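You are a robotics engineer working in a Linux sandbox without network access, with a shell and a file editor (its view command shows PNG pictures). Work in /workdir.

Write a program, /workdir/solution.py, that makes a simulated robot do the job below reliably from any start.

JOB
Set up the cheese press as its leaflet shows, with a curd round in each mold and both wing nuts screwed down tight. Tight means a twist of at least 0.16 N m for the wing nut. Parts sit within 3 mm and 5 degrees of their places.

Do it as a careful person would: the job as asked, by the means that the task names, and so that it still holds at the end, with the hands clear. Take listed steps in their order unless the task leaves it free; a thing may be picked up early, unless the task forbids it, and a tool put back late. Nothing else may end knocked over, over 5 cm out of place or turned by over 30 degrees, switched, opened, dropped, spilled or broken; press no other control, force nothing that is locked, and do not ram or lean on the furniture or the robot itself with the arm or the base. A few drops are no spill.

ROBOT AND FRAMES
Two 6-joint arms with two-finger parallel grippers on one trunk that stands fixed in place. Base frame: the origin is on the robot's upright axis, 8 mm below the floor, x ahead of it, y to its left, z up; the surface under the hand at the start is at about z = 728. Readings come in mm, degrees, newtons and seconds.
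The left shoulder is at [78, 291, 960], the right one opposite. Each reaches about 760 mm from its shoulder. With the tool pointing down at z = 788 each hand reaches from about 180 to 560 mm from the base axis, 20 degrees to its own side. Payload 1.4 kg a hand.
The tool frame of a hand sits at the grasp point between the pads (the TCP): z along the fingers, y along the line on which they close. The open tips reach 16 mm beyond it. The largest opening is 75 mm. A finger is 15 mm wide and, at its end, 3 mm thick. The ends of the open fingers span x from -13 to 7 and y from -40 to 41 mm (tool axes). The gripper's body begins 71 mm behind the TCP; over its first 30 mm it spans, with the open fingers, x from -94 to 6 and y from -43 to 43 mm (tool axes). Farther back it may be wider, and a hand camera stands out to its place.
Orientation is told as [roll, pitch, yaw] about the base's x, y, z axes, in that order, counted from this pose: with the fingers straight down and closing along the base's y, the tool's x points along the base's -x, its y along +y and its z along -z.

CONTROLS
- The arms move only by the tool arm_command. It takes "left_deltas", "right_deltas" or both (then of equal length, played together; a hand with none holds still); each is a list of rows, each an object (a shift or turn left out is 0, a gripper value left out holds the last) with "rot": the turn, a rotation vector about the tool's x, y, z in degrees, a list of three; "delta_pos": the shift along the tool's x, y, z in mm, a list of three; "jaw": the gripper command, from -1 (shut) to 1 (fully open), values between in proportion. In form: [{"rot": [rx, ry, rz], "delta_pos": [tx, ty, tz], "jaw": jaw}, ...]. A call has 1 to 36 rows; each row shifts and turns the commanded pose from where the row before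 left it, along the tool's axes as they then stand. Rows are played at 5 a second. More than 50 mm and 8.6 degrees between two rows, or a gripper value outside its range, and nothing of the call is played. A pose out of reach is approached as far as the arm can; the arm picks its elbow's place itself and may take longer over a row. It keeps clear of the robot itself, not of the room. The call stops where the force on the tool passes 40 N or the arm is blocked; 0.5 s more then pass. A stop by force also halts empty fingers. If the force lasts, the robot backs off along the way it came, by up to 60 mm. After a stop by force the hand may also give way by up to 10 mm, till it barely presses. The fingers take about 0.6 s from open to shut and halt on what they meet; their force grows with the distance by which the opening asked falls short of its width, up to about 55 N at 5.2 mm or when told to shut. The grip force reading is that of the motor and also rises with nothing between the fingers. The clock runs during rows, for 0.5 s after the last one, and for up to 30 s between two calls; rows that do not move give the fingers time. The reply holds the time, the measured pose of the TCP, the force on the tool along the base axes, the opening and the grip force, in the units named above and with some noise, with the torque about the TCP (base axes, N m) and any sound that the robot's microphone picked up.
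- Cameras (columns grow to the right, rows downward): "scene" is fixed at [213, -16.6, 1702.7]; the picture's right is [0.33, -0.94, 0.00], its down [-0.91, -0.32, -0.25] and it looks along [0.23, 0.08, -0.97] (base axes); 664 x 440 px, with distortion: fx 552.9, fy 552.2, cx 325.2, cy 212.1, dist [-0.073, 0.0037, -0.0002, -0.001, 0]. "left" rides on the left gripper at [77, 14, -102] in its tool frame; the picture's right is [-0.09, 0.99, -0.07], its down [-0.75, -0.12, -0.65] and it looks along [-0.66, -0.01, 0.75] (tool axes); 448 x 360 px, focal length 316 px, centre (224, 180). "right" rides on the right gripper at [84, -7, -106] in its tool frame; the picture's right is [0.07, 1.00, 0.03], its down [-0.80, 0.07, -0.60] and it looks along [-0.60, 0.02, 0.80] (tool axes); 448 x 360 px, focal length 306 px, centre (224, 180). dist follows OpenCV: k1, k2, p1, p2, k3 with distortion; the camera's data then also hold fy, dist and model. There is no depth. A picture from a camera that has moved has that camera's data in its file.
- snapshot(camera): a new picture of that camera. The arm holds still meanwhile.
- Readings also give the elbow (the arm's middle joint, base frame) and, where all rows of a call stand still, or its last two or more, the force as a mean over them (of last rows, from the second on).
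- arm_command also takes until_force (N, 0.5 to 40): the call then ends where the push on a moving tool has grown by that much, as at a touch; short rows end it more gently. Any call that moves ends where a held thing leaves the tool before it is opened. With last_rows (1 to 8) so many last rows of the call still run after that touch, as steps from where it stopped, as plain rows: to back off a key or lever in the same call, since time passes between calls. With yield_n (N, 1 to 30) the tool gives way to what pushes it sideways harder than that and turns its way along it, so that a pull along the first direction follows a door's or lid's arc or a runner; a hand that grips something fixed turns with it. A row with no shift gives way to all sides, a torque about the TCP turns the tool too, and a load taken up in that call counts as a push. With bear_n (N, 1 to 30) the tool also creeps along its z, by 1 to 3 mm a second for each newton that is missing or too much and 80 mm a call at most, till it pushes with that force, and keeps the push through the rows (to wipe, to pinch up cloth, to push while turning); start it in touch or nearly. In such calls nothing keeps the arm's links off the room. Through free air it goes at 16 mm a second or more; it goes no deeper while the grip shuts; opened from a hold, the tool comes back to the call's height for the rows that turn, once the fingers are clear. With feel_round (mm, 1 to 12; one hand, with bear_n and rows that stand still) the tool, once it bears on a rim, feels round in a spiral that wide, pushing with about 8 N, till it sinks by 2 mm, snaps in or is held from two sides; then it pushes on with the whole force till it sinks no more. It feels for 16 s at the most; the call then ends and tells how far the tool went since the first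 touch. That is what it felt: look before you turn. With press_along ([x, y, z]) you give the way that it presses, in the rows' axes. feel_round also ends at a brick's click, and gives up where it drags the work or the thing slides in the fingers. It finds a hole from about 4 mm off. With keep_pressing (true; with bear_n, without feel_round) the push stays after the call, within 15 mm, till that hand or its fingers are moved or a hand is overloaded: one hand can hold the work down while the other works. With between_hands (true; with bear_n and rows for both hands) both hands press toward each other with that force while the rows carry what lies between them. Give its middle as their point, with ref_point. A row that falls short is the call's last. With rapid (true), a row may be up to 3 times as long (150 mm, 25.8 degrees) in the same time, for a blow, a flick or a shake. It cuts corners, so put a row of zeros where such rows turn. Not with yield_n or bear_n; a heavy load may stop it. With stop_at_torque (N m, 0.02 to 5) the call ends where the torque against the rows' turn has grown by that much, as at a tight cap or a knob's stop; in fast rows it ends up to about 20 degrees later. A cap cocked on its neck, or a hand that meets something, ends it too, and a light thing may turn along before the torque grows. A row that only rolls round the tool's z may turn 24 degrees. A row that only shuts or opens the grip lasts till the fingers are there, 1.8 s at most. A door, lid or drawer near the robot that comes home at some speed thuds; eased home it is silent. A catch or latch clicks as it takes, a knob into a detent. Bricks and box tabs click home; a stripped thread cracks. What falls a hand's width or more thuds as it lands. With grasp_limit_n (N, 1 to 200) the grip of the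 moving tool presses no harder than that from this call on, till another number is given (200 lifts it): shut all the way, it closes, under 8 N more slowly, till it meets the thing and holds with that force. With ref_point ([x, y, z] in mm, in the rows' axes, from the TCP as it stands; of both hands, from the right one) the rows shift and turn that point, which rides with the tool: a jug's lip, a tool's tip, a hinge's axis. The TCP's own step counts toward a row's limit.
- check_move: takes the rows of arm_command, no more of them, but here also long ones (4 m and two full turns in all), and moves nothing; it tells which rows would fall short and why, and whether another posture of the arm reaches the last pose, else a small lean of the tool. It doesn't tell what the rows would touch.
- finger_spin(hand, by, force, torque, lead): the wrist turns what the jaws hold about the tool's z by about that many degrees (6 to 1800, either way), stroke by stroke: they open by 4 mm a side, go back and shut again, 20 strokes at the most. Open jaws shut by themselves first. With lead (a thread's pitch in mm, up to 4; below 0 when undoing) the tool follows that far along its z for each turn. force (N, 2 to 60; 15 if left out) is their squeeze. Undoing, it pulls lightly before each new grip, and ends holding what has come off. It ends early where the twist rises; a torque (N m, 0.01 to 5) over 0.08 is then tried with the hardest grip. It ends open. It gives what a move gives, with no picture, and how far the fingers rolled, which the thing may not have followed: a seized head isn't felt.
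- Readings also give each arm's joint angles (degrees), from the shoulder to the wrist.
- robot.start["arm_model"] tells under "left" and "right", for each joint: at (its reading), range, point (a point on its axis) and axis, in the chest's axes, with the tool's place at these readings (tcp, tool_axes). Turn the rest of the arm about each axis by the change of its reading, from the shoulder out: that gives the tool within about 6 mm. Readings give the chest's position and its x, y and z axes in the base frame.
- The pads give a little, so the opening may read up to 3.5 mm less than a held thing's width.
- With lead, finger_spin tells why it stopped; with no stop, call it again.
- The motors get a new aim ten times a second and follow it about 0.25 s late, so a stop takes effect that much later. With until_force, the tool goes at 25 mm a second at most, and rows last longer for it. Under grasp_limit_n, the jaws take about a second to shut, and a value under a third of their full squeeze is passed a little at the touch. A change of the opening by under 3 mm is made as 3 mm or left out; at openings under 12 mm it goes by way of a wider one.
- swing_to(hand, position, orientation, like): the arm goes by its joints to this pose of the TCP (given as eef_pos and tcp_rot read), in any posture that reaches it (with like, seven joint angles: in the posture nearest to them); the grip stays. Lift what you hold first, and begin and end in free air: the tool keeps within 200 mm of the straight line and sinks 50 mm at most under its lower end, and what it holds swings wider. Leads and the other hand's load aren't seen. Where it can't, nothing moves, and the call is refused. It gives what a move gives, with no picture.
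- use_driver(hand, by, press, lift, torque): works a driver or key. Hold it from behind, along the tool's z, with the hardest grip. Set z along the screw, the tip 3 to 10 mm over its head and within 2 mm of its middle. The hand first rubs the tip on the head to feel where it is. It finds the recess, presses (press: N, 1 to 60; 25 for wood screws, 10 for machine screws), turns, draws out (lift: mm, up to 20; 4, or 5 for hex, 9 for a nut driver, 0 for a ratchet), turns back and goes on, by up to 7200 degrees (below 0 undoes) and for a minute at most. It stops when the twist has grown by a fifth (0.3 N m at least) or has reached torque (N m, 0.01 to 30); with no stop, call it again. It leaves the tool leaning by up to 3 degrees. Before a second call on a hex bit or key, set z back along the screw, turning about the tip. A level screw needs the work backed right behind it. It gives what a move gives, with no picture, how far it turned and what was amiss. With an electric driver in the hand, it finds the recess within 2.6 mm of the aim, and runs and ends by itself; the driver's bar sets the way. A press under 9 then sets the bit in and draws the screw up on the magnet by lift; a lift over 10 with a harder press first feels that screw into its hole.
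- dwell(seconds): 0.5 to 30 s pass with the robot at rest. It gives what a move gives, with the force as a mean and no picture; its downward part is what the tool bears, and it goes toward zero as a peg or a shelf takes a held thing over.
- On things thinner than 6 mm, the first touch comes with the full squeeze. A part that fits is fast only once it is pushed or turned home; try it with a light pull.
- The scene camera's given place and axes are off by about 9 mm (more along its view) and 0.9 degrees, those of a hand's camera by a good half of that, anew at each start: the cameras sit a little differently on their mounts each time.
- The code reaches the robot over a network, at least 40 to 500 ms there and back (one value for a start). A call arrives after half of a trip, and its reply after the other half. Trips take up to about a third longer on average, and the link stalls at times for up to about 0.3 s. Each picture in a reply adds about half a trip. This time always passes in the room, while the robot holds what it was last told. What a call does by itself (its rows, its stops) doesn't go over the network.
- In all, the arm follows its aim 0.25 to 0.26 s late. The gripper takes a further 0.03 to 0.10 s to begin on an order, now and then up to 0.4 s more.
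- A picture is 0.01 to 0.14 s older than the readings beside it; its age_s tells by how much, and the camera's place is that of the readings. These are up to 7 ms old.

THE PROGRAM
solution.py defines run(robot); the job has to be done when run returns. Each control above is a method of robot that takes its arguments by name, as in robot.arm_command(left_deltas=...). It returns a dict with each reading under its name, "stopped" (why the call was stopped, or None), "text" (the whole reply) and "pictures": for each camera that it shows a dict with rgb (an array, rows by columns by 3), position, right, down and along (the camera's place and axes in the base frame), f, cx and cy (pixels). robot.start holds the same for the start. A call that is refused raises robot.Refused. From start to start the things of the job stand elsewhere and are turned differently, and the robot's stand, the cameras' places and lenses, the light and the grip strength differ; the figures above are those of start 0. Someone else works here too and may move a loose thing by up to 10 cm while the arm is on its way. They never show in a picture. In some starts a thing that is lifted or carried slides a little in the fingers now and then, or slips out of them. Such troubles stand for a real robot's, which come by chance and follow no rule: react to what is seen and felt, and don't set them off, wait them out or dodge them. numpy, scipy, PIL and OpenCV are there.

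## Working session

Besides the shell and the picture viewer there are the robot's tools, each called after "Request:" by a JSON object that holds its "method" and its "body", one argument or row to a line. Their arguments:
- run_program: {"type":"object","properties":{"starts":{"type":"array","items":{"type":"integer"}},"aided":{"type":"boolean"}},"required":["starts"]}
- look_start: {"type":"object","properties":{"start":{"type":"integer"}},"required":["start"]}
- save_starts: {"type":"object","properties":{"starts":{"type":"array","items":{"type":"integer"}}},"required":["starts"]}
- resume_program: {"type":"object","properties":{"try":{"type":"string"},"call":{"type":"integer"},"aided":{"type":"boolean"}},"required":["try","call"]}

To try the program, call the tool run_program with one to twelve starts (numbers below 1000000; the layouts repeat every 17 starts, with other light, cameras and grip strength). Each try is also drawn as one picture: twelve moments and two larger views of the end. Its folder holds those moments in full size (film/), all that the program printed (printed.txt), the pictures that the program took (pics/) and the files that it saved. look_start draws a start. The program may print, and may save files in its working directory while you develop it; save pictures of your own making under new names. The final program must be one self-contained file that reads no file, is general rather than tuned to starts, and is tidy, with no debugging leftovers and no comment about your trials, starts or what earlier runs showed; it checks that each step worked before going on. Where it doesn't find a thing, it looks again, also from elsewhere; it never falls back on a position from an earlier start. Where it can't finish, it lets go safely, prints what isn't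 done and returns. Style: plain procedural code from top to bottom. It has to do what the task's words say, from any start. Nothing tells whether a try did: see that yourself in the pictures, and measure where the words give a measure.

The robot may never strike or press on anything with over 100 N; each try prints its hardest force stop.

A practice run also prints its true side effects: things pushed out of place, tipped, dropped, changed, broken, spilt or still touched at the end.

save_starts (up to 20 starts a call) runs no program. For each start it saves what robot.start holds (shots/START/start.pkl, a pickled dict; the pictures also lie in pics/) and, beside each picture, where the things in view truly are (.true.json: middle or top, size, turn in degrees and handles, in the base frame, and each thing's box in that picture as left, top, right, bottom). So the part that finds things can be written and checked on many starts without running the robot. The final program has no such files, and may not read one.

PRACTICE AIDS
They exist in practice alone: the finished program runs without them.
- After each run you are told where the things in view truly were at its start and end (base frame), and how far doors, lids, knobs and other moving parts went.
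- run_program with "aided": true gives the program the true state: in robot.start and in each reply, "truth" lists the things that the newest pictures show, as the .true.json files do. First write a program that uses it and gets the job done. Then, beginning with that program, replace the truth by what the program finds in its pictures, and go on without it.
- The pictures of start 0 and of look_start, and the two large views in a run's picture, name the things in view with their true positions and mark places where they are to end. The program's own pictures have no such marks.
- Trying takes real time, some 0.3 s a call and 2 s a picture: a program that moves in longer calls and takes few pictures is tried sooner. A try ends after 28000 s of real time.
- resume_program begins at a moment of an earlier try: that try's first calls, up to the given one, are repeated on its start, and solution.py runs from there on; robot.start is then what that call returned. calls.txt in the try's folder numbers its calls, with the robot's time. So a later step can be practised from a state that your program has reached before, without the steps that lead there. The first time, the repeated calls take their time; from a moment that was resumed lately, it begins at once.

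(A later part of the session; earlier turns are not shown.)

Request:
{"method": "run_program", "body": {
  "starts": [178,179,180,181,182,183],
  "aided": false
}}

```text
start 178: the program ran to its end; ended at 2840 s after 1333 calls; force stops 0; side effects: none; picture: runs/040_start178/film.png
truly, at the start (base frame, mm): press base middle [536.0, -27.0, 820.0], turned -107.0 degrees; drip pan middle [396.0, -33.0, 743.0], turned -98.0 degrees; pressure bar middle [297.0, -18.0, 741.0], turned 90.0 degrees; curd round middle [485.0, -245.0, 751.0], turned 45.0 degrees; cheese mold middle [559.0, 173.0, 762.0], turned -12.0 degrees; wooden follower middle [384.0, 110.0, 753.0], turned 99.0 degrees; blue spring middle [424.0, 259.0, 745.0], turned 107.0 degrees; thick washer middle [235.0, 257.0, 726.0], turned 74.0 degrees; curd round middle [363.0, -261.0, 751.0], turned 90.0 degrees; cheese mold middle [599.0, -220.0, 756.0], turned -147.0 degrees; wooden follower middle [378.0, 203.0, 753.0], turned -111.0 degrees; blue spring middle [307.0, -174.0, 745.0], turned 148.0 degrees; thick washer middle [297.0, -206.0, 737.0], turned -135.0 degrees; wing nut middle [304.0, 111.0, 741.0], turned -97.0 degrees; wing nut middle [306.0, -262.0, 743.0], turned -124.0 degrees; folded red t-shirt middle [362.0, 394.0, 752.0], turned -91.0 degrees
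truly, at the end (base frame, mm): press base middle [400.0, -15.0, 820.0], turned -82.0 degrees; drip pan middle [400.0, -16.0, 771.0], turned -81.0 degrees; pressure bar middle [400.0, -16.0, 855.0], turned 98.0 degrees; cheese mold middle [395.0, 19.0, 793.0], turned 43.0 degrees; wooden follower middle [396.0, 19.0, 826.0], turned 110.0 degrees; thick washer middle [387.0, 70.0, 894.0], turned 133.0 degrees; cheese mold middle [405.0, -49.0, 793.0], turned 144.0 degrees; wooden follower middle [405.0, -49.0, 826.0], turned -72.0 degrees; blue spring middle [413.0, -100.0, 877.0], turned 167.0 degrees; thick washer middle [412.0, -101.0, 894.0], turned 71.0 degrees; wing nut middle [387.0, 70.0, 909.0], turned -18.0 degrees; wing nut middle [412.0, -100.0, 909.0], turned -136.0 degrees; folded red t-shirt middle [362.0, 395.0, 752.0], turned -91.0 degrees; napkin middle [309.0, -391.0, 740.0], its own corners [[379.0, -314.0, 744.0], [229.0, -307.0, 726.0], [259.0, -445.0, 726.0], [397.0, -456.0, 741.0]], 25% lying open; bread basket middle [311.0, -389.0, 738.0], turned -92.0 degrees; pepper shaker middle [218.0, -524.0, 751.0], turned -164.0 degrees
Mishap: the curd slid in the fingers.
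Mishap: the curd slid in the fingers.
Mishap: the mold slid in the fingers.
Mishap: the left arm was stopped: stopped in row 19 (left hand): the held thing left the tool; the commanded pose is now the measured one.
Mishap: the mold slipped out of the fingers.
The press is set up and both wing nuts are tight.

start 179: the program ran to its end; ended at 2817 s after 1630 calls; force stops 0; side effects: none; picture: runs/040_start179/film.png
truly, at the start (base frame, mm): press base middle [648.0, -155.0, 812.0], turned 9.0 degrees; drip pan middle [453.0, -111.0, 735.0], turned 86.0 degrees; pressure bar middle [361.0, -85.0, 733.0], turned 74.0 degrees; curd round middle [560.0, -325.0, 743.0], turned -79.0 degrees; cheese mold middle [614.0, 108.0, 754.0], turned -143.0 degrees; wooden follower middle [321.0, 148.0, 740.0], turned -86.0 degrees; blue spring middle [503.0, 101.0, 737.0], turned -110.0 degrees; thick washer middle [402.0, 79.0, 729.0], turned 26.0 degrees; curd round middle [405.0, 146.0, 743.0], turned 33.0 degrees; cheese mold middle [649.0, -337.0, 754.0], turned 101.0 degrees; wooden follower middle [420.0, -236.0, 745.0], turned -38.0 degrees; blue spring middle [338.0, -256.0, 737.0], turned 98.0 degrees; thick washer middle [375.0, -295.0, 729.0], turned 71.0 degrees; wing nut middle [371.0, -327.0, 733.0], turned 3.0 degrees; folded red t-shirt middle [458.0, 297.0, 744.0], turned -92.0 degrees; folded yellow t-shirt middle [456.0, 300.0, 722.0], turned -95.0 degrees
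truly, at the end (base frame, mm): press base middle [380.0, -8.0, 813.0], turned 89.0 degrees; drip pan middle [380.0, -8.0, 763.0], turned 88.0 degrees; pressure bar middle [381.0, -8.0, 848.0], turned 89.0 degrees; cheese mold middle [382.0, 27.0, 786.0], turned -98.0 degrees; wooden follower middle [382.0, 27.0, 818.0], turned -88.0 degrees; blue spring middle [382.0, 77.0, 870.0], turned -131.0 degrees; thick washer middle [382.0, 79.0, 887.0], turned 131.0 degrees; cheese mold middle [380.0, -42.0, 786.0], turned 35.0 degrees; wooden follower middle [380.0, -41.0, 818.0], turned -8.0 degrees; thick washer middle [378.0, -94.0, 887.0], turned 172.0 degrees; wing nut middle [672.0, 27.0, 733.0], turned -77.0 degrees; wing nut middle [382.0, 79.0, 902.0], turned 58.0 degrees; napkin middle [384.0, -485.0, 731.0], its own corners [[470.0, -423.0, 747.0], [304.0, -417.0, 717.0], [316.0, -548.0, 717.0], [468.0, -557.0, 717.0]], 26% lying open; bread basket middle [384.0, -485.0, 730.0], turned -94.0 degrees; folded red t-shirt middle [458.0, 297.0, 744.0], turned -92.0 degrees; folded yellow t-shirt middle [456.0, 300.0, 722.0], turned -95.0 degrees
truly, parts that move: door lever turns from 0 (shut) to 40 (open) degrees: -0 at the start, -0 to -0 on the way, -0 at the end
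Mishap: no hand gets at a nut.
Mishap: no hand gets at a nut.
Mishap: no hand gets at a nut.
Mishap: no hand gets at a nut.
Mishap: no hand gets at a nut.
Mishap: no hand gets at a nut.
Mishap: no hand gets at a nut.
Mishap: no hand gets at a nut.
Mishap: no hand gets at a nut.
Mishap: no hand gets at a nut.
Not done: the right nut

start 180: the program ran to its end; ended at 2916 s after 1462 calls; force stops 0; side effects: none; picture: runs/040_start180/film.png
truly, at the start (base frame, mm): press base middle [653.0, -53.0, 820.0], turned -125.0 degrees; drip pan middle [470.0, -94.0, 743.0], turned 81.0 degrees; pressure bar middle [376.0, -90.0, 741.0], turned 91.0 degrees; curd round middle [578.0, -363.0, 751.0], turned 49.0 degrees; cheese mold middle [658.0, 112.0, 762.0], turned 34.0 degrees; wooden follower middle [573.0, 136.0, 753.0], turned 157.0 degrees; blue spring middle [539.0, -182.0, 745.0], turned 125.0 degrees; thick washer middle [451.0, 76.0, 737.0], turned 102.0 degrees; curd round middle [322.0, -162.0, 738.0], turned 102.0 degrees; cheese mold middle [663.0, -267.0, 762.0], turned 156.0 degrees; wooden follower middle [520.0, 171.0, 753.0], turned -145.0 degrees; blue spring middle [369.0, -225.0, 745.0], turned 140.0 degrees; thick washer middle [374.0, -269.0, 737.0], turned 95.0 degrees; wing nut middle [455.0, 146.0, 741.0], turned -134.0 degrees; wing nut middle [363.0, -342.0, 741.0], turned 160.0 degrees; folded red t-shirt middle [452.0, 323.0, 751.0], turned -90.0 degrees
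truly, at the end (base frame, mm): press base middle [433.0, -22.0, 820.0], turned -89.0 degrees; drip pan middle [432.0, -22.0, 770.0], turned 91.0 degrees; pressure bar middle [433.0, -22.0, 854.0], turned -89.0 degrees; cheese mold middle [431.0, 12.0, 793.0], turned 105.0 degrees; wooden follower middle [432.0, -57.0, 825.0], turned -7.0 degrees; blue spring middle [430.0, 63.0, 876.0], turned 159.0 degrees; thick washer middle [432.0, 63.0, 893.0], turned 157.0 degrees; cheese mold middle [432.0, -56.0, 793.0], turned -133.0 degrees; wooden follower middle [430.0, 12.0, 825.0], turned 127.0 degrees; blue spring middle [434.0, -107.0, 876.0], turned -66.0 degrees; thick washer middle [435.0, -108.0, 893.0], turned -66.0 degrees; wing nut middle [434.0, -108.0, 908.0], turned 49.0 degrees; wing nut middle [432.0, 63.0, 908.0], turned -33.0 degrees; folded red t-shirt middle [452.0, 323.0, 751.0], turned -90.0 degrees; napkin middle [409.0, -462.0, 738.0], its own corners [[501.0, -381.0, 725.0], [339.0, -392.0, 724.0], [351.0, -532.0, 724.0], [500.0, -545.0, 731.0]], 26% lying open; folded yellow t-shirt middle [450.0, 326.0, 729.0], turned -93.0 degrees
truly, parts that move: door lever turns from 0 (shut) to 40 (open) degrees: -0 at the start, -0 to -0 on the way, -0 at the end
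Mishap: the mold slid in the fingers.
Mishap: the spring slid in the fingers.
Mishap: the spring slid in the fingers.
The press is set up and both wing nuts are tight.

start 181: the program ran to its end; ended at 2071 s after 1151 calls; force stops 0; side effects: none; picture: runs/040_start181/film.png
truly, at the start (base frame, mm): press base middle [654.0, -19.0, 818.0], turned -153.0 degrees; drip pan middle [489.0, 8.0, 741.0], turned 74.0 degrees; pressure bar middle [391.0, 12.0, 739.0], turned 75.0 degrees; curd round middle [551.0, 168.0, 749.0], turned 111.0 degrees; cheese mold middle [698.0, 205.0, 760.0], turned -16.0 degrees; wooden follower middle [450.0, 196.0, 751.0], turned 78.0 degrees; blue spring middle [335.0, -87.0, 732.0], turned 135.0 degrees; thick washer middle [374.0, 149.0, 735.0], turned -8.0 degrees; curd round middle [458.0, -170.0, 749.0], turned -131.0 degrees; cheese mold middle [604.0, -276.0, 760.0], turned 107.0 degrees; wooden follower middle [514.0, -197.0, 751.0], turned 33.0 degrees; blue spring middle [408.0, -171.0, 743.0], turned 75.0 degrees; thick washer middle [369.0, -192.0, 735.0], turned 162.0 degrees; wing nut middle [583.0, 249.0, 738.0], turned -73.0 degrees; wing nut middle [372.0, -244.0, 740.0], turned -148.0 degrees; napkin middle [398.0, -381.0, 739.0], its own corners [[483.0, -315.0, 723.0], [324.0, -314.0, 723.0], [353.0, -423.0, 734.0], [475.0, -414.0, 729.0]], 22% lying open
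truly, at the end (base frame, mm): press base middle [406.0, -17.0, 819.0], turned -79.0 degrees; drip pan middle [406.0, -18.0, 769.0], turned -79.0 degrees; pressure bar middle [405.0, -16.0, 854.0], turned 101.0 degrees; cheese mold middle [400.0, 17.0, 792.0], turned 38.0 degrees; wooden follower middle [401.0, 18.0, 824.0], turned 61.0 degrees; blue spring middle [389.0, 69.0, 876.0], turned -95.0 degrees; thick washer middle [388.0, 69.0, 894.0], turned 31.0 degrees; cheese mold middle [413.0, -51.0, 792.0], turned -74.0 degrees; wooden follower middle [413.0, -50.0, 824.0], turned 59.0 degrees; blue spring middle [422.0, -102.0, 876.0], turned -130.0 degrees; thick washer middle [423.0, -103.0, 894.0], turned -8.0 degrees; wing nut middle [423.0, -103.0, 909.0], turned 144.0 degrees; wing nut middle [388.0, 69.0, 909.0], turned 85.0 degrees; door lever middle [51.0, 633.0, 1019.0], turned to -0.0 degrees (shut 0.0, open 40.0); napkin middle [398.0, -381.0, 739.0], its own corners [[483.0, -315.0, 723.0], [324.0, -314.0, 723.0], [353.0, -423.0, 734.0], [475.0, -414.0, 729.0]], 22% lying open; pepper shaker middle [336.0, -530.0, 746.0], turned 123.0 degrees
truly, parts that move: door lever turns from 0 (shut) to 40 (open) degrees: -0 at the start, -0 to -0 on the way, -0 at the end
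The press is set up and both wing nuts are tight.

start 182: the program ran to its end; ended at 1916 s after 1144 calls; force stops 0; side effects: none; picture: runs/040_start182/film.png
truly, at the start (base frame, mm): press base middle [573.0, -22.0, 822.0], turned -86.0 degrees; drip pan middle [429.0, -71.0, 746.0], turned 92.0 degrees; pressure bar middle [351.0, -19.0, 744.0], turned 82.0 degrees; curd round middle [423.0, 74.0, 754.0], turned -70.0 degrees; cheese mold middle [631.0, 199.0, 764.0], turned -9.0 degrees; wooden follower middle [510.0, 200.0, 756.0], turned 104.0 degrees; blue spring middle [508.0, 101.0, 748.0], turned -165.0 degrees; thick washer middle [466.0, 162.0, 740.0], turned 146.0 degrees; curd round middle [433.0, -239.0, 754.0], turned -68.0 degrees; cheese mold middle [615.0, -206.0, 764.0], turned 37.0 degrees; wooden follower middle [634.0, -303.0, 756.0], turned 65.0 degrees; blue spring middle [381.0, -183.0, 748.0], turned -153.0 degrees; thick washer middle [348.0, -246.0, 740.0], turned 135.0 degrees; wing nut middle [410.0, 164.0, 743.0], turned -19.0 degrees; wing nut middle [391.0, -275.0, 745.0], turned -118.0 degrees; folded red t-shirt middle [422.0, 358.0, 754.0], turned -88.0 degrees
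truly, at the end (base frame, mm): press base middle [371.0, 9.0, 822.0], turned -88.0 degrees; drip pan middle [370.0, 9.0, 773.0], turned 92.0 degrees; pressure bar middle [370.0, 10.0, 856.0], turned 92.0 degrees; cheese mold middle [369.0, 44.0, 795.0], turned -12.0 degrees; wooden follower middle [370.0, 45.0, 827.0], turned 76.0 degrees; blue spring middle [366.0, 95.0, 878.0], turned -94.0 degrees; thick washer middle [367.0, 95.0, 895.0], turned 56.0 degrees; cheese mold middle [371.0, -24.0, 795.0], turned -161.0 degrees; wooden follower middle [372.0, -24.0, 827.0], turned 140.0 degrees; blue spring middle [373.0, -75.0, 878.0], turned -133.0 degrees; thick washer middle [373.0, -76.0, 895.0], turned -133.0 degrees; wing nut middle [374.0, -76.0, 910.0], turned -156.0 degrees; wing nut middle [368.0, 95.0, 910.0], turned -127.0 degrees; napkin middle [399.0, -427.0, 742.0], its own corners [[466.0, -341.0, 758.0], [322.0, -356.0, 727.0], [331.0, -459.0, 727.0], [491.0, -484.0, 727.0]], 26% lying open; bread basket middle [403.0, -428.0, 741.0], turned -90.0 degrees; folded red t-shirt middle [422.0, 358.0, 754.0], turned -88.0 degrees
truly, parts that move: door lever turns from 0 (shut) to 40 (open) degrees: -0 at the start, -0 to -0 on the way, -0 at the end
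Mishap: the nut slid in the fingers.
The press is set up and both wing nuts are tight.

start 183: the program ran to its end; ended at 2391 s after 1134 calls; force stops 0; side effects: none; picture: runs/040_start183/film.png
truly, at the start (base frame, mm): press base middle [554.0, -36.0, 823.0], turned 4.0 degrees; drip pan middle [366.0, -40.0, 747.0], turned 82.0 degrees; pressure bar middle [266.0, -46.0, 745.0], turned 88.0 degrees; curd round middle [207.0, 155.0, 749.0], turned 163.0 degrees; cheese mold middle [550.0, 125.0, 766.0], turned -99.0 degrees; wooden follower middle [322.0, -201.0, 757.0], turned 147.0 degrees; blue spring middle [352.0, 70.0, 749.0], turned 162.0 degrees; thick washer middle [492.0, 103.0, 740.0], turned -111.0 degrees; curd round middle [341.0, 131.0, 755.0], turned 146.0 degrees; cheese mold middle [538.0, -217.0, 766.0], turned -42.0 degrees; wooden follower middle [424.0, -300.0, 757.0], turned -45.0 degrees; blue spring middle [272.0, -189.0, 749.0], turned -146.0 degrees; thick washer middle [269.0, -241.0, 740.0], turned -9.0 degrees; wing nut middle [292.0, -272.0, 746.0], turned 9.0 degrees; blue work board middle [392.0, -49.0, 730.0], turned -92.0 degrees; folded red t-shirt middle [336.0, 354.0, 755.0], turned -90.0 degrees
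truly, at the end (base frame, mm): press base middle [354.0, -17.0, 825.0], turned -91.0 degrees; drip pan middle [353.0, -17.0, 775.0], turned 89.0 degrees; pressure bar middle [354.0, -16.0, 859.0], turned 89.0 degrees; cheese mold middle [354.0, 17.0, 797.0], turned 126.0 degrees; wooden follower middle [354.0, 16.0, 830.0], turned 92.0 degrees; blue spring middle [356.0, 71.0, 881.0], turned -113.0 degrees; thick washer middle [356.0, 70.0, 898.0], turned -102.0 degrees; cheese mold middle [353.0, -51.0, 797.0], turned 128.0 degrees; wooden follower middle [353.0, -51.0, 830.0], turned -2.0 degrees; blue spring middle [353.0, -103.0, 881.0], turned 168.0 degrees; thick washer middle [353.0, -104.0, 898.0], turned -41.0 degrees; wing nut middle [355.0, 70.0, 913.0], turned -167.0 degrees; wing nut middle [352.0, -104.0, 913.0], turned 88.0 degrees; folded red t-shirt middle [336.0, 354.0, 755.0], turned -90.0 degrees; napkin middle [288.0, -431.0, 743.0], its own corners [[360.0, -388.0, 729.0], [211.0, -352.0, 729.0], [243.0, -501.0, 729.0], [366.0, -513.0, 754.0]], 25% lying open; folded yellow t-shirt middle [335.0, 358.0, 734.0], turned -93.0 degrees
The press is set up and both wing nuts are tight.
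```

View /workdir/runs/040_start179/film.png

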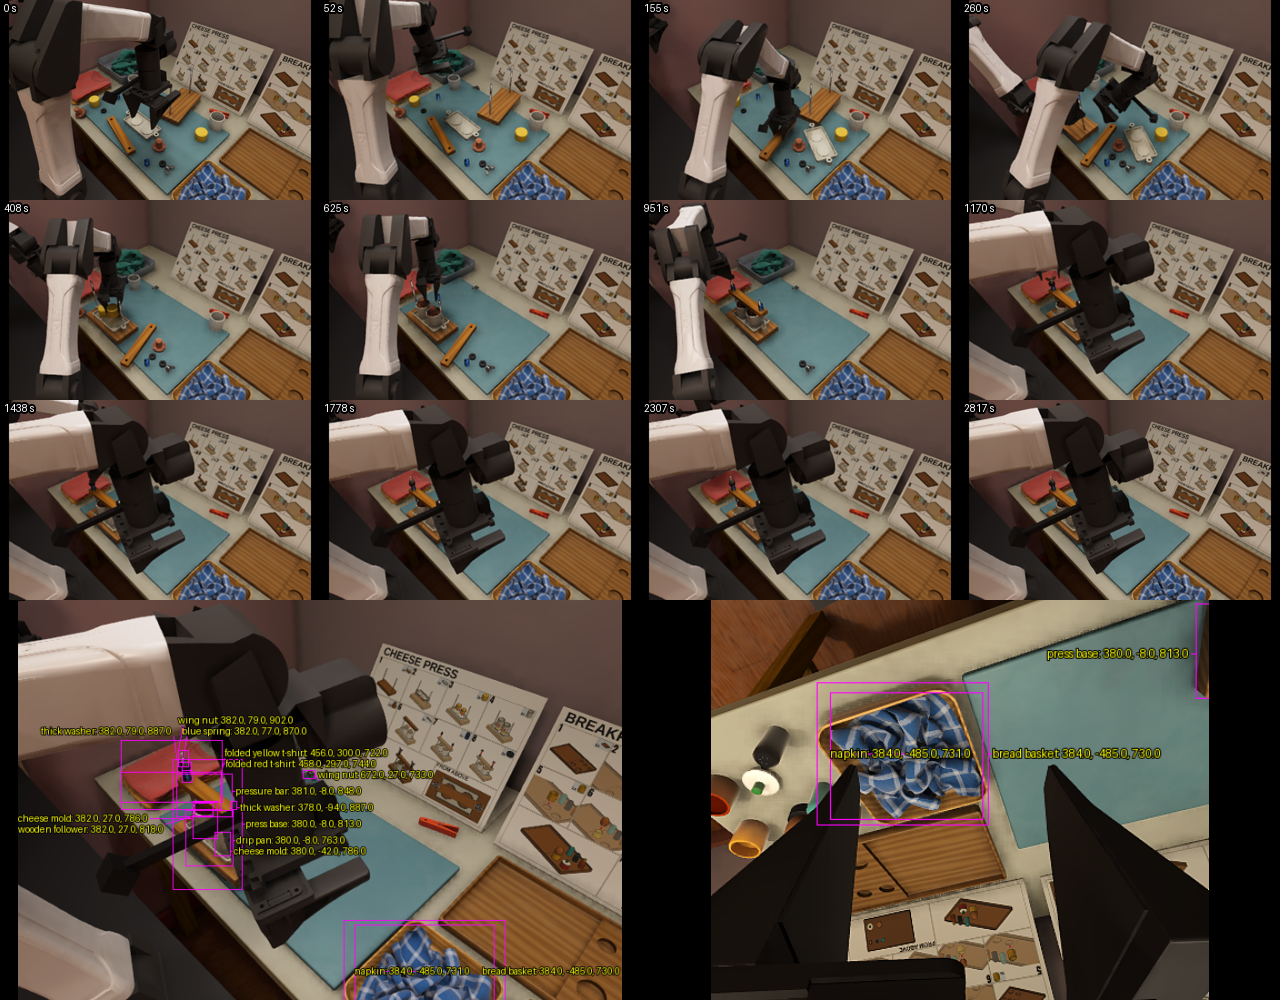

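```bash
cd /workdir; ls runs/040_start179 | head; ls runs/040_start179/pics | head -20; ls runs/040_start179/pics | wc -l; wc -l src/*; grep -n "^def " src/*.py | wc -l; ls dev
```

```text
calls.txt
film
film.png
pics
printed.txt
solution.py
000_left.json
000_left.png
000_right.json
000_right.png
000_scene.json
000_scene.png
004_left.json
004_left.png
007_left.json
007_left.png
010_left.json
010_left.png
012_left.json
012_left.png
014_left.json
014_left.png
017_left.json
017_left.png
019_left.json
019_left.png
1214
   178 src/p1_kin.py
   212 src/p2_cam.py
   265 src/p3_shape.py
   153 src/p4_move.py
   238 src/p5_find.py
   261 src/p6_plan.py
   501 src/p7_act.py
   360 src/p8_set.py
   154 src/p9_run.py
  2322 total
186
alldry.sh
ba.py
ba1.pkl
ba12.pkl
ba15.pkl
ba2.py
ba3.py
ba7.pkl
build.py
cache
cal1.pkl
cal12.pkl
cal15.pkl
cal7.pkl
ck.py
cmp.py
common.py
dims.py
dims2.py
dry.py
e.py
e1.py
e10.py
e11.py
e12.py
e13.py
e2.py
e3.py
e9.py
ed.py
final.py
kin.py
lg.sh
lib.py
logf.py
m0.png
m1.png
m2.png
mks.py
mont.py
pic.py
probe.py
rec.py
rp.py
sh.py
sm.py
t1.py
t10.py
t11.py
t12.py
t13.py
t14.py
t15.pkl
t15.py
t16.py
t17.py
t18.py
t19.py
t2.py
t20.py
t21.py
t22.py
t23.py
t3.py
t30.py
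t31.py
t32.py
t33.py
t34.py
t35.py
t36.py
t37.py
t4.py
t40.py
t41.py
t42.py
t43.py
t44.py
t45.py
t46.py
t47.py
t48.py
t49.py
t5.py
t50.py
t51.py
t52.py
t53.py
t54.py
t55.py
t56.py
t57.py
t6.py
t60.py
t61.py
t62.py
t63.py
t64.py
t65.py
t66.py
t67.py
t7.py
t8.py
t9.py
tr.py
v.png
v1.png
v102.png
v108.png
v15.pkl
x1.py
x2.py
x3.py
x4.py
x5.py
x6.py
x7.py
```

```bash
cd /workdir/src; cat p1_kin.py p6_plan.py
```

```text
"""Sets up the cheese press: pan, curds, molds, followers, bar, springs, washers, wing nuts.

Lengths are in mm, angles in degrees; poses are 4 x 4 matrices in the robot's base frame.
"""
import itertools

import cv2
import numpy as np
from numpy.linalg import inv, norm
from scipy import ndimage
from scipy.linalg import block_diag
from scipy.spatial.distance import cdist

# ---------------------------------------------------------------- geometry

X, Y, Z = np.eye(3)
DOWN = np.diag([-1.0, 1.0, -1.0])


def turn(vector):
    return cv2.Rodrigues(np.radians(np.asarray(vector, float)))[0]


def turn_of(rotation):
    return np.degrees(cv2.Rodrigues(np.ascontiguousarray(rotation))[0].ravel())


def frame(place=(0, 0, 0), rotation=np.eye(3)):
    pose = np.eye(4)
    pose[:3, :3], pose[:3, 3] = rotation, place
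    return pose


def carry(pose, points):
    return points @ np.swapaxes(pose[..., :3, :3], -1, -2) + pose[..., None, :3, 3]


def point(pose, local):
    return pose[:3, :3] @ local + pose[:3, 3]


def unit(vectors):
    return vectors / np.maximum(norm(vectors, axis=-1, keepdims=True), 1e-9)


def cross(a, b):
    return a[..., [1, 2, 0]] * b[..., [2, 0, 1]] - a[..., [2, 0, 1]] * b[..., [1, 2, 0]]


def dot(a, b):
    return np.einsum('...i,...i->...', a, b)


def heading(vector):
    return np.degrees(np.arctan2(vector[1], vector[0]))


def tilt(pose):
    return np.degrees(np.arccos(np.clip(pose[2, 2], -1, 1)))


# ---------------------------------------------------------------- the arms' kinematics

HANDS = ('left', 'right')
OTHER = {'left': 'right', 'right': 'left'}
SIDE = {'left': 1, 'right': -1}
JOINT_AXES = (2, 1, 1, 1, 0, 2)
LINKS = np.array([[20, 0, 0], [0, 0, 264], [245, 0, 60], [0, 0, -74], [0, 0, 0], [-44, 0, -166.3]])
LOWEST = np.array([-148, -88, -88, -178, -88, -118])
HIGHEST = np.array([148, 118, 85, -2, 88, 118])
LINK_MASSES = np.array([0, 1.47, 0.98, 0.47, 0.4, 0.7])
LINK_CENTRES = np.array([[0, 0, 0], [0, 0, 132], [120, 0, 54], [0, 0, -55], [0, 0, -5], [0, 0, -70]])
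GEAR_LAG = np.array([0.13, 0.05, 0.04, 0.05, 0.06, 0.09])
# What an arm's calibration holds: joint zeros (6), the camera's shift and turn on its bracket
# (6), the joints' flex per N m (6) and play (6) under its weight, and its foot's shift (3).
CALIBRATION = np.r_[0, -.6, .5, 0, 0, 0, np.zeros(6), 0, .045, .03, .28, .6, 0, 0, .07, .06, .12, .1, 0,
                    0, 0, 0]
CALIBRATION_SPREAD = np.r_[1.2, .5, .5, 3, 3, 3, 4, 4, 8, .35, .35, .35,
                           1e-3, .015, .02, .1, .3, 1e-3, 1e-3, .02, .02, .05, .04, 1e-3, 3, 3, 3]
JOINT_SCATTER = np.array([0.1, 0.04, 0.04, 0.05, 0.08, 0.12])

# The plate that the arms stand on juts out over the table.
PLATE_FRONT, PLATE_LOW, PLATE_HIGH = 170, 794, 865

ARMS = {}
WORLD = {}


def shoulder(hand):
    return np.array([60, 300 * SIDE[hand], 960.1])


def chain(hand, angles, foot=np.eye(4)):
    """The poses of the six links and of the tool, for one or many sets of joint angles."""
    angles = np.radians(angles)
    pose, poses = foot @ frame(shoulder(hand)), []
    for joint, axis in enumerate(JOINT_AXES):
        a, b = (axis + 1) % 3, (axis + 2) % 3
        step = np.zeros(angles.shape[:-1] + (4, 4)) + np.eye(4)
        step[..., a, a] = step[..., b, b] = np.cos(angles[..., joint])
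        step[..., b, a] = np.sin(angles[..., joint])
        step[..., a, b] = -step[..., b, a]
        poses.append(pose @ step)
        pose = poses[-1] @ frame(LINKS[joint])
    return poses + [pose @ frame(rotation=DOWN)]


def forward(hand, angles):
    return chain(hand, angles)[-1]


def inverse(hand, tool):
    """The joint angles for one or many tool poses; NaN where the arm is too short."""
    rotation = tool[..., :3, :3] @ DOWN
    wrist = tool[..., :3, 3] - rotation @ LINKS[5] - shoulder(hand)
    swing = np.arctan2(wrist[..., 1], wrist[..., 0])
    c, s = np.cos(swing)[..., None], np.sin(swing)[..., None]
    out = c * rotation[..., 0, :] + s * rotation[..., 1, :]
    across = c * rotation[..., 1, :] - s * rotation[..., 0, :]
    pitch = np.arctan2(out[..., 2], rotation[..., 2, 2])
    x = np.hypot(wrist[..., 0], wrist[..., 1]) - LINKS[0, 0] - LINKS[3, 2] * np.sin(pitch)
    z = wrist[..., 2] - LINKS[3, 2] * np.cos(pitch)
    upper, fore = norm(LINKS[1]), norm(LINKS[2])
    cosine = (x * x + z * z - upper ** 2 - fore ** 2) / (2 * upper * fore)
    bend = np.arccos(np.where(abs(cosine) <= 1, cosine, np.nan))
    lift = np.arctan2(x, z) - np.arctan2(fore * np.sin(bend), upper + fore * cosine)
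    elbow = bend - np.arctan2(LINKS[2, 0], LINKS[2, 2])
    return np.degrees(np.stack([swing, lift, elbow, pitch - lift - elbow,
                                -np.arcsin(np.clip(across[..., 2], -1, 1)),
                                np.arctan2(across[..., 0], across[..., 1])], -1))


def jacobian(links, place):
    """Shift of a point on the tool (mm) and turn of the tool (degrees) per degree of each joint."""
    axes = np.array([link[:3, axis] for link, axis in zip(links, JOINT_AXES)])
    arms = place - np.array([link[:3, 3] for link in links[:6]])
    return np.vstack([np.radians(cross(axes, arms)).T, axes.T])


def own_weight(hand, angles):
    """The torques (N m) that the arm's weight puts on its joints."""
    links, torque = chain(hand, angles), np.zeros(6)
    for k in range(1, 6):
        rise = jacobian(links, point(links[k], LINK_CENTRES[k]))[2, :k + 1]
        torque[:k + 1] -= 9.81e-3 * LINK_MASSES[k] * np.degrees(rise)
    return torque


def joint_error_terms(hand, angles):
    """The matrix that turns a calibration into true minus read joint angles at this posture."""
    torque = own_weight(hand, angles)
    return np.hstack([np.eye(6), np.zeros((6, 6)), np.diag(torque), np.diag(np.tanh(torque / 0.05)), np.zeros((6, 3))])


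def foot_error(hand):
    return WORLD['level'] @ frame(ARMS[hand]['calibration'][24:27])


def true_angles(hand, read, way=0):
    return read + joint_error_terms(hand, read) @ ARMS[hand]['calibration'] - GEAR_LAG * way


def motor_angles(hand, true):
    guess = true - ARMS[hand]['calibration'][:6]
    return guess + true - true_angles(hand, guess)


def read_angles(reply, hand):
    """The motors' angles, made finer than their rounding with the help of the tool's reading."""
    j, side = reply[hand + '_joint angles'], SIDE[hand]
    angles = np.array([-side * j[0], j[1], j[3] - 90, j[4] - 90, side * (j[5] - 90), side * j[6]])
    links = chain(hand, angles)
    place = links[-1][:3, 3]
    slope = jacobian(links, place)[:3]
    return angles + slope.T @ np.linalg.solve(slope @ slope.T + 4 * np.eye(3),
                                              reply[hand + '_eef_pos'] - place)


# ---------------------------------------------------------------- planning ways and grips

# Balls that cover an arm with some room to spare: link, place on it, radius.
ARM_BALLS = [*[(1, (0, 0, z), 55) for z in (190, 264)], *[(2, (x, 0, 55), 48) for x in (40, 95, 150, 200, 245)],
             *[(3, (x, 0, -74), 42) for x in (0, 35, 65)], (3, (30, 0, -35), 42),
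             *[(6, (-44, 0, z), 37) for z in (-100, -125, -150)],
             *[(6, (x, y, -74), 17) for x in np.linspace(-83, -9, 5) for y in np.linspace(-38, 38, 5)],
             *[(6, (x, 0, -125), 16) for x in (0, 20, 40, 60)]]
CAMERA_RADIUS = 20
WIDEST = 475


def finger_balls(opening):
    balls = []
    for z in (14.7, 11, 6, 0, -8, -18, -30, -43, -54):
        least, most, _, back = (np.interp(-z, -FINGER[:, 0], column) for column in FINGER.T[1:])
        count = 2 + int((most - least - back) / max(0.7 * back, 5))
        balls += [(x, side * (opening + back) / 2, z, back / 2) for side in (1, -1)
                  for x in np.linspace(least + back / 2, most - back / 2, count)]
    return np.array(balls)


def arm_balls(hand, postures, opening, loaded=True):
    """The places (posture, ball, xyz) and radii of balls that cover an arm and what it holds."""
    arm, links = ARMS[hand], chain(hand, postures, foot_error(hand))
    on_tool = [finger_balls(opening), [[*point(mount(hand), -13 * Z), CAMERA_RADIUS]]]
    if loaded and arm['held']:
        skin = carry(arm['hold'], SHAPES[arm['held']['kind']]['skin'] * arm['held']['size'])
        on_tool.append(np.c_[skin, np.zeros(len(skin))])
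    on_tool = np.vstack(on_tool)
    places = [carry(links[link], np.array([place], float)) for link, place, _ in ARM_BALLS]
    return (np.concatenate([carry(links[6], on_tool[:, :3]), *places], -2),
            np.r_[on_tool[:, 3], [radius for _, _, radius in ARM_BALLS]])


def map_clutter(bare):
    """A cautious guess at the height of whatever stands beside and behind the board."""
    board, points = WORLD['board'], at_height(PLAN, ground(PLAN) + 10)
    ahead = board['pose'][:2, 1] * np.sign(board['pose'][0, 1])
    behind = (PLAN - board['pose'][:2, 3]) @ ahead > -169 * board['size'][1]
    clutter = ndimage.binary_opening((bare < 0.15) & (off_board(PLAN) > 5) & behind, iterations=2)
    for thing in WORLD['things']:
        clutter &= distance(thing, points) > 25
    breadth = ndimage.maximum_filter(ndimage.distance_transform_edt(clutter), 25) * CELL
    WORLD['clutter'] = np.maximum(clutter * np.minimum(1.5 * breadth, 60), behind * (off_board(PLAN) - 130))
    WORLD['to_clutter'] = ndimage.distance_transform_edt(WORLD['clutter'] < 25) * CELL


def on_map(name, points):
    cells = np.clip(((points[..., :2] - PLAN[0, 0]) / CELL).astype(int), 0, np.array(PLAN.shape[:2]) - 1)
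    return WORLD[name][cells[..., 0], cells[..., 1]]


def clearance(hand, postures, opening, things, loaded=True):
    """The least gap between the arm and its surroundings in each posture.

    Not loaded, it rates grips: the fingers may then graze the ground, and an idle other arm counts as parked.
    """
    arm, other = ARMS[hand], ARMS[OTHER[hand]]
    points, radii = arm_balls(hand, postures, opening, loaded)
    above = points[..., 2] - WORLD['board']['pose'][2, 3]
    clutter = on_map('clutter', points)
    as_read = forward(hand, postures + arm['angles'] - arm['posture']) @ inv(tool_at(hand, postures))
    x, y, z = np.moveaxis(carry(as_read, points), -1, 0)
    gaps = np.min([np.where(clutter > 0, above + BOARD_THICKNESS - clutter, 99), WIDEST - abs(y),
                   np.hypot(np.maximum(x - PLATE_FRONT, 0), z - np.clip(z, PLATE_LOW, PLATE_HIGH))
                   + 8 * (radii == CAMERA_RADIUS),
                   np.maximum(np.hypot(x - 60, abs(y) - 300) - 60, abs(z - 920) - 70),
                   np.hypot(x + 40, np.maximum(abs(y) - 40, 0)) - 85], 0)
    for thing in things:
        near = norm(points - middle(thing), axis=-1) < SHAPES[thing['kind']]['reach'] + radii + 30
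        gaps[near] = np.minimum(gaps[near], distance(thing, points[near]))
    for posture in (other['posture'], *other['ahead']) if loaded or other['held'] else [PARKED[OTHER[hand]]]:
        places, sizes = arm_balls(OTHER[hand], posture, other['width'])
        near = ((points > places.min(0) - 110) & (points < places.max(0) + 110)).all(-1)
        gaps[near] = np.minimum(gaps[near], (cdist(points[near], places) - sizes).min(1))
    heights, beside = np.array([above, above + BOARD_THICKNESS]) - radii, off_board(points) - radii - 1
    over_board, over_table = heights if loaded else 2.5 * heights + 3.5
    return np.min([gaps - radii, np.max([over_board, beside, 0.4 * beside], 0), over_table], (0, 2))


def joint_room(postures):
    """How many degrees the joint nearest to its limit has left; below zero if out of reach."""
    room = np.minimum(postures - LOWEST, HIGHEST - postures).min(-1)
    return np.nan_to_num(np.minimum(room, (postures[..., 2] + 66) / 2), nan=-99)


def room(hand, postures):
    return joint_room(postures - ARMS[hand]['calibration'][:6])


def lying_about(but=None):
    return [thing for thing in WORLD['things']
            if thing is not but and all(thing is not arm['held'] for arm in ARMS.values())]


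def straight(hand, start, goal, step):
    """The postures that take the tool from one pose to another along a straight line."""
    shift, rotation = goal[:3, 3] - start[:3, 3], turn_of(goal[:3, :3] @ start[:3, :3].T)
    count = 1 + int(max(norm(shift), 3 * norm(rotation)) / step)
    return posture_for(hand, np.array([frame(start[:3, 3] + shift * part, turn(rotation * part) @ start[:3, :3])
                                       for part in np.linspace(0, 1, count + 1)[1:]]))


def ways_to(hand, goal):
    """Lists of postures that lead to a goal: level ones for a loaded hand, then many by length."""
    arm, chance = ARMS[hand], np.random.default_rng(0)
    start, ways = arm['posture'], [[]]
    for _ in range(400):
        marks = np.sort(chance.choice([0, 0, 0.2, 0.5, 0.8, 1, 1], chance.integers(1, 4)))
        stops = start + np.outer(marks, goal - start)
        inward, upward, aside = chance.random((3, len(stops), 1)) ** 1.5
        stops += (HOME - stops) * ([0, 1, 1, 1, 0.5, 0] * inward + [0.6, 0, 0, 0, 0, 0] * aside ** 3)
        stops -= upward * [0, 40, 0, 0, 0, 0]
        if room(hand, stops).min() > 0 and stops[:, 1].min() > -35:
            ways.append(list(np.repeat(stops, 2, 0)))
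    ways.sort(key=lambda way: sum(norm(step * [1, 1, 1, 0.7, 0.5, 0.3]) + 3
                                  for step in np.diff([start, *way, goal], axis=0)))
    ends = arm['tool'], tool_at(hand, goal)
    for rise in (140, 100, 70, 45, 20, 0) if arm['held'] else ():
        up, over = (shifted(end, Z * (max(ends[0][2, 3], ends[1][2, 3]) + rise - end[2, 3])) for end in ends)
        way = np.vstack([straight(hand, a, b, 30) for a, b in ((ends[0], up), (up, over), (over, ends[1]))])
        if room(hand, way).min() > 0 and abs(np.diff(way, axis=0)).max() < 30:
            ways.insert(0, list(way))
    return ways


def free_way(hand, goal):
    """The first way to a posture that keeps well clear of everything, or else the clearest; None if all are blocked."""
    arm, best, best_gap = ARMS[hand], None, -np.inf
    for way in ways_to(hand, goal):
        postures = np.vstack([arm['posture'], subdivide(hand, [arm['posture'], *way, goal], 20)])
        gaps = clearance(hand, postures, max(arm['width'], arm['opening']), lying_about())
        gone = 0.3 * np.r_[0, norm(np.diff(tool_at(hand, postures)[:, :3, 3], axis=0), axis=1).cumsum()]
        wanted = np.minimum(np.minimum(gaps[0] + gone, gaps[-1] + gone[-1] - gone) - 5, 22)
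        if (gaps - wanted).min() > best_gap and (gaps > np.minimum(wanted, 3)).all():
            best, best_gap = [*way, goal], (gaps - wanted).min()
        if best_gap >= 0:
            break
    return best


def travel(hand, *goals, rest=2):
    """Goes to the first of the postures to which there is a free way."""
    ways = (free_way(hand, goal) for goal in goals if np.isfinite(goal).all())
    arm, way = ARMS[hand], next(filter(None, ways), None)
    if not way:
        raise RuntimeError(f'no free way for the {hand} arm')
    step = 44 if not arm['held'] else 14 if arm['held']['kind'] == 'base' else 32
    stopped = follow(hand, way, step, rest)
    if stopped and (stopped != 'out of reach' or abs(arm['posture'] - way[-1]).max() > 8):
        raise RuntimeError(f'the {hand} arm was stopped: {stopped}')


def within_reach(hand, tool):
    """A pose of the tool, turned by a few degrees if the arm does not reach it otherwise."""
    leans = sorted(itertools.product(range(-9, 10, 3), repeat=3), key=norm)
    tools = tool @ [frame(rotation=turn(lean)) for lean in leans]
    reached = room(hand, posture_for(hand, tools)) > -2
    if not reached.any():
        raise RuntimeError(f'the {hand} arm does not reach')
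    return tools[reached.argmax()]


def slide(hand, tool, step=12, **options):
    postures = straight(hand, ARMS[hand]['tool'], within_reach(hand, tool), 0.9 * step)
    return follow(hand, postures[np.isfinite(postures).all(1)], step * 2, **options)


def grip_on(place, depth, rotation):
    """A tool pose in a thing's frame that has a place between the fingers, depth mm past the TCP."""
    return frame(place, rotation @ DOWN) @ frame([-np.interp(depth, [0, 13], [-2, 2]), 0, -depth])


# Where each kind is held: place, depth between the fingers, turn of the hand, width, handicap.
HANDLES = {
    'base': [((ROD_X, 0, z), -2, turn(Z * spin), 2 * ROD_RADIUS, 3 * abs(np.cos(np.radians(spin))))
             for z in (110, 150) for spin in range(0, 360, 30)],
    'pan': [((x, 36.2, 10), 11, turn(Z * spin), 3, abs(x) / 8) for x in range(-32, 33, 8) for spin in (0, 180)],
    'bar': [((x, 0, 10), 8, turn(0 * Z), 30.6, abs(x) / 8) for x in range(-36, 37, 12)],
    'curd': [((0, 0, 22), depth, turn(0 * Z), 46, depth / 3) for depth in (6, 12)],
    'mold': [((0, 0, z), 6, turn(0 * Z), 55.7, (46 - z) / 7) for z in (46, 32)],
    'follower': [((0, 0, 32), 7, turn(0 * Z), 22, 0)],
    'spring': [((0, 0, z), depth, turn(0 * Z), 17, depth / 2) for z, depth in ((15, 8), (15, 12))],
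    'washer': [((0, 0, 5.2), 12.5, turn(0 * Z), 24, 0)],
    'nut': [((0, 0, 14.4), 8, turn(Z * 90), WING_SPAN, 0), ((0, 0, 5.5), 12.5, turn(0 * Z), 15.5, 3),
            *[((0, 0, 5.8), 12, turn(X * 90) @ turn(Z * spin), OVER_HUB, 0) for spin in (0, 180)]]}
STEEPEST = {'pan': 30, 'bar': 40, 'washer': 50, 'nut': 50, 'base': 80}


def grips(thing):
    """The ways to hold a thing: the tool's pose in its frame, the width held, and a handicap.

    For a thing that is awkward to get at, skewed copies of them are added.
    """
    kind = thing['kind']
    steepest, scale = STEEPEST.get(kind, 110), WORLD['scale']
    skews = [np.zeros(6), *np.random.default_rng(0).uniform(-1, 1, (24 * thing['awkward'], 6))]
    pitches, found = range(-steepest, steepest + 1, 5 if steepest == 50 else 10), []
    for (place, depth, rotation, width, handicap), pitch, skew in itertools.product(HANDLES[kind], pitches, skews):
        askew = turn(Y * pitch) @ turn(skew[:3] * [14, 5, 4 if width == WING_SPAN else 14])
        grip = grip_on(np.array(place) * scale, depth, rotation @ askew) @ frame(skew[3:] * [2, 0, 2])
        found.append((grip, width * scale, handicap + abs(pitch) / (30 if kind == 'base' else 10) + 3 * norm(skew)))
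    return [np.array(column) for column in zip(*found)]


def symmetries(thing):
    """The turns in its own frame that leave a thing looking the same."""
    kind, centre = thing['kind'], SHAPES[thing['kind']]['middle'] * Z * thing['size']
    spins = range(0, 360, 15 if is_round(kind) else 180)
    flips = (0, 180) if kind in ('bar', 'curd', 'mold', 'spring', 'washer') else (0,)
    return np.array([frame(centre, turn(Z * spin) @ turn(X * flip)) @ frame(-centre)
                     for flip in flips for spin in spins])


def way_out(tools):
    """The direction in which open fingers leave a thing: between upward and backward."""
    closing = tools[..., :3, 1]
    return unit(Z - closing * closing[..., 2:] - tools[..., :3, 2])


def shifted(poses, shift):
    moved = poses.copy()
    moved[..., :3, 3] += shift
    return moved


def rate_tools(hand, stages, opening, things):
    """How good each of many tool poses is; stages holds them and the poses that the hand passes with them."""
    postures = posture_for(hand, np.array(stages))
    spare = room(hand, postures).min(0)
    gaps = np.where(spare > 0, 7.0, -4)
    for stage in postures:
        left = np.flatnonzero(gaps > -4)
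        for batch in (left[first:first + 2000] for first in range(0, len(left), 2000)):
            gaps[batch] = np.minimum(gaps[batch], clearance(hand, stage[batch], opening, things, False))
    worth = -12 * np.exp(-gaps / 2.5) - 12 / (np.clip(spare, 0, 12) + 2) - abs(postures[..., 5].mean(0)) / 120
    return np.where(gaps > -4, worth, -np.inf)


def rate_grips(hand, thing, poses, moves, slack, things, wanted=True):
    """For each wanted grip on a thing at any of these poses: the best tool pose and its worth.

    The fingers stand open by slack; the hand makes the given moves, or goes along its way out if none.
    """
    holds, widths, _ = grips(thing)
    copies = (np.array(poses)[:, None] @ symmetries(thing)).reshape(-1, 4, 4)
    tools = copies @ holds[:, None]
    worth = np.full(tools.shape[:2], -np.inf)
    for width in np.unique(widths):
        chosen = ((widths == width) & wanted)[:, None] & (tools[..., 2, 2] < -0.1)
        some = tools[chosen]
        stages = [move @ some for move in moves] or [shifted(some, back * way_out(some)) for back in (0, 15, 45)]
        worth[chosen] = rate_tools(hand, stages, min(width + slack, OPENING), things)
    if not moves:
        worth -= 8 * screened(middle(thing) - 10 * X, (tools @ mount(hand))[..., :3, 3] + 15 * Z)
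        for tried in ARMS[hand]['tried']:
            worth -= 5 * (norm((tools - tried) * [50, 50, 50, 1], axis=(-2, -1)) < 35)
    return tools[np.arange(len(tools)), worth.argmax(1)], worth.max(1)
```

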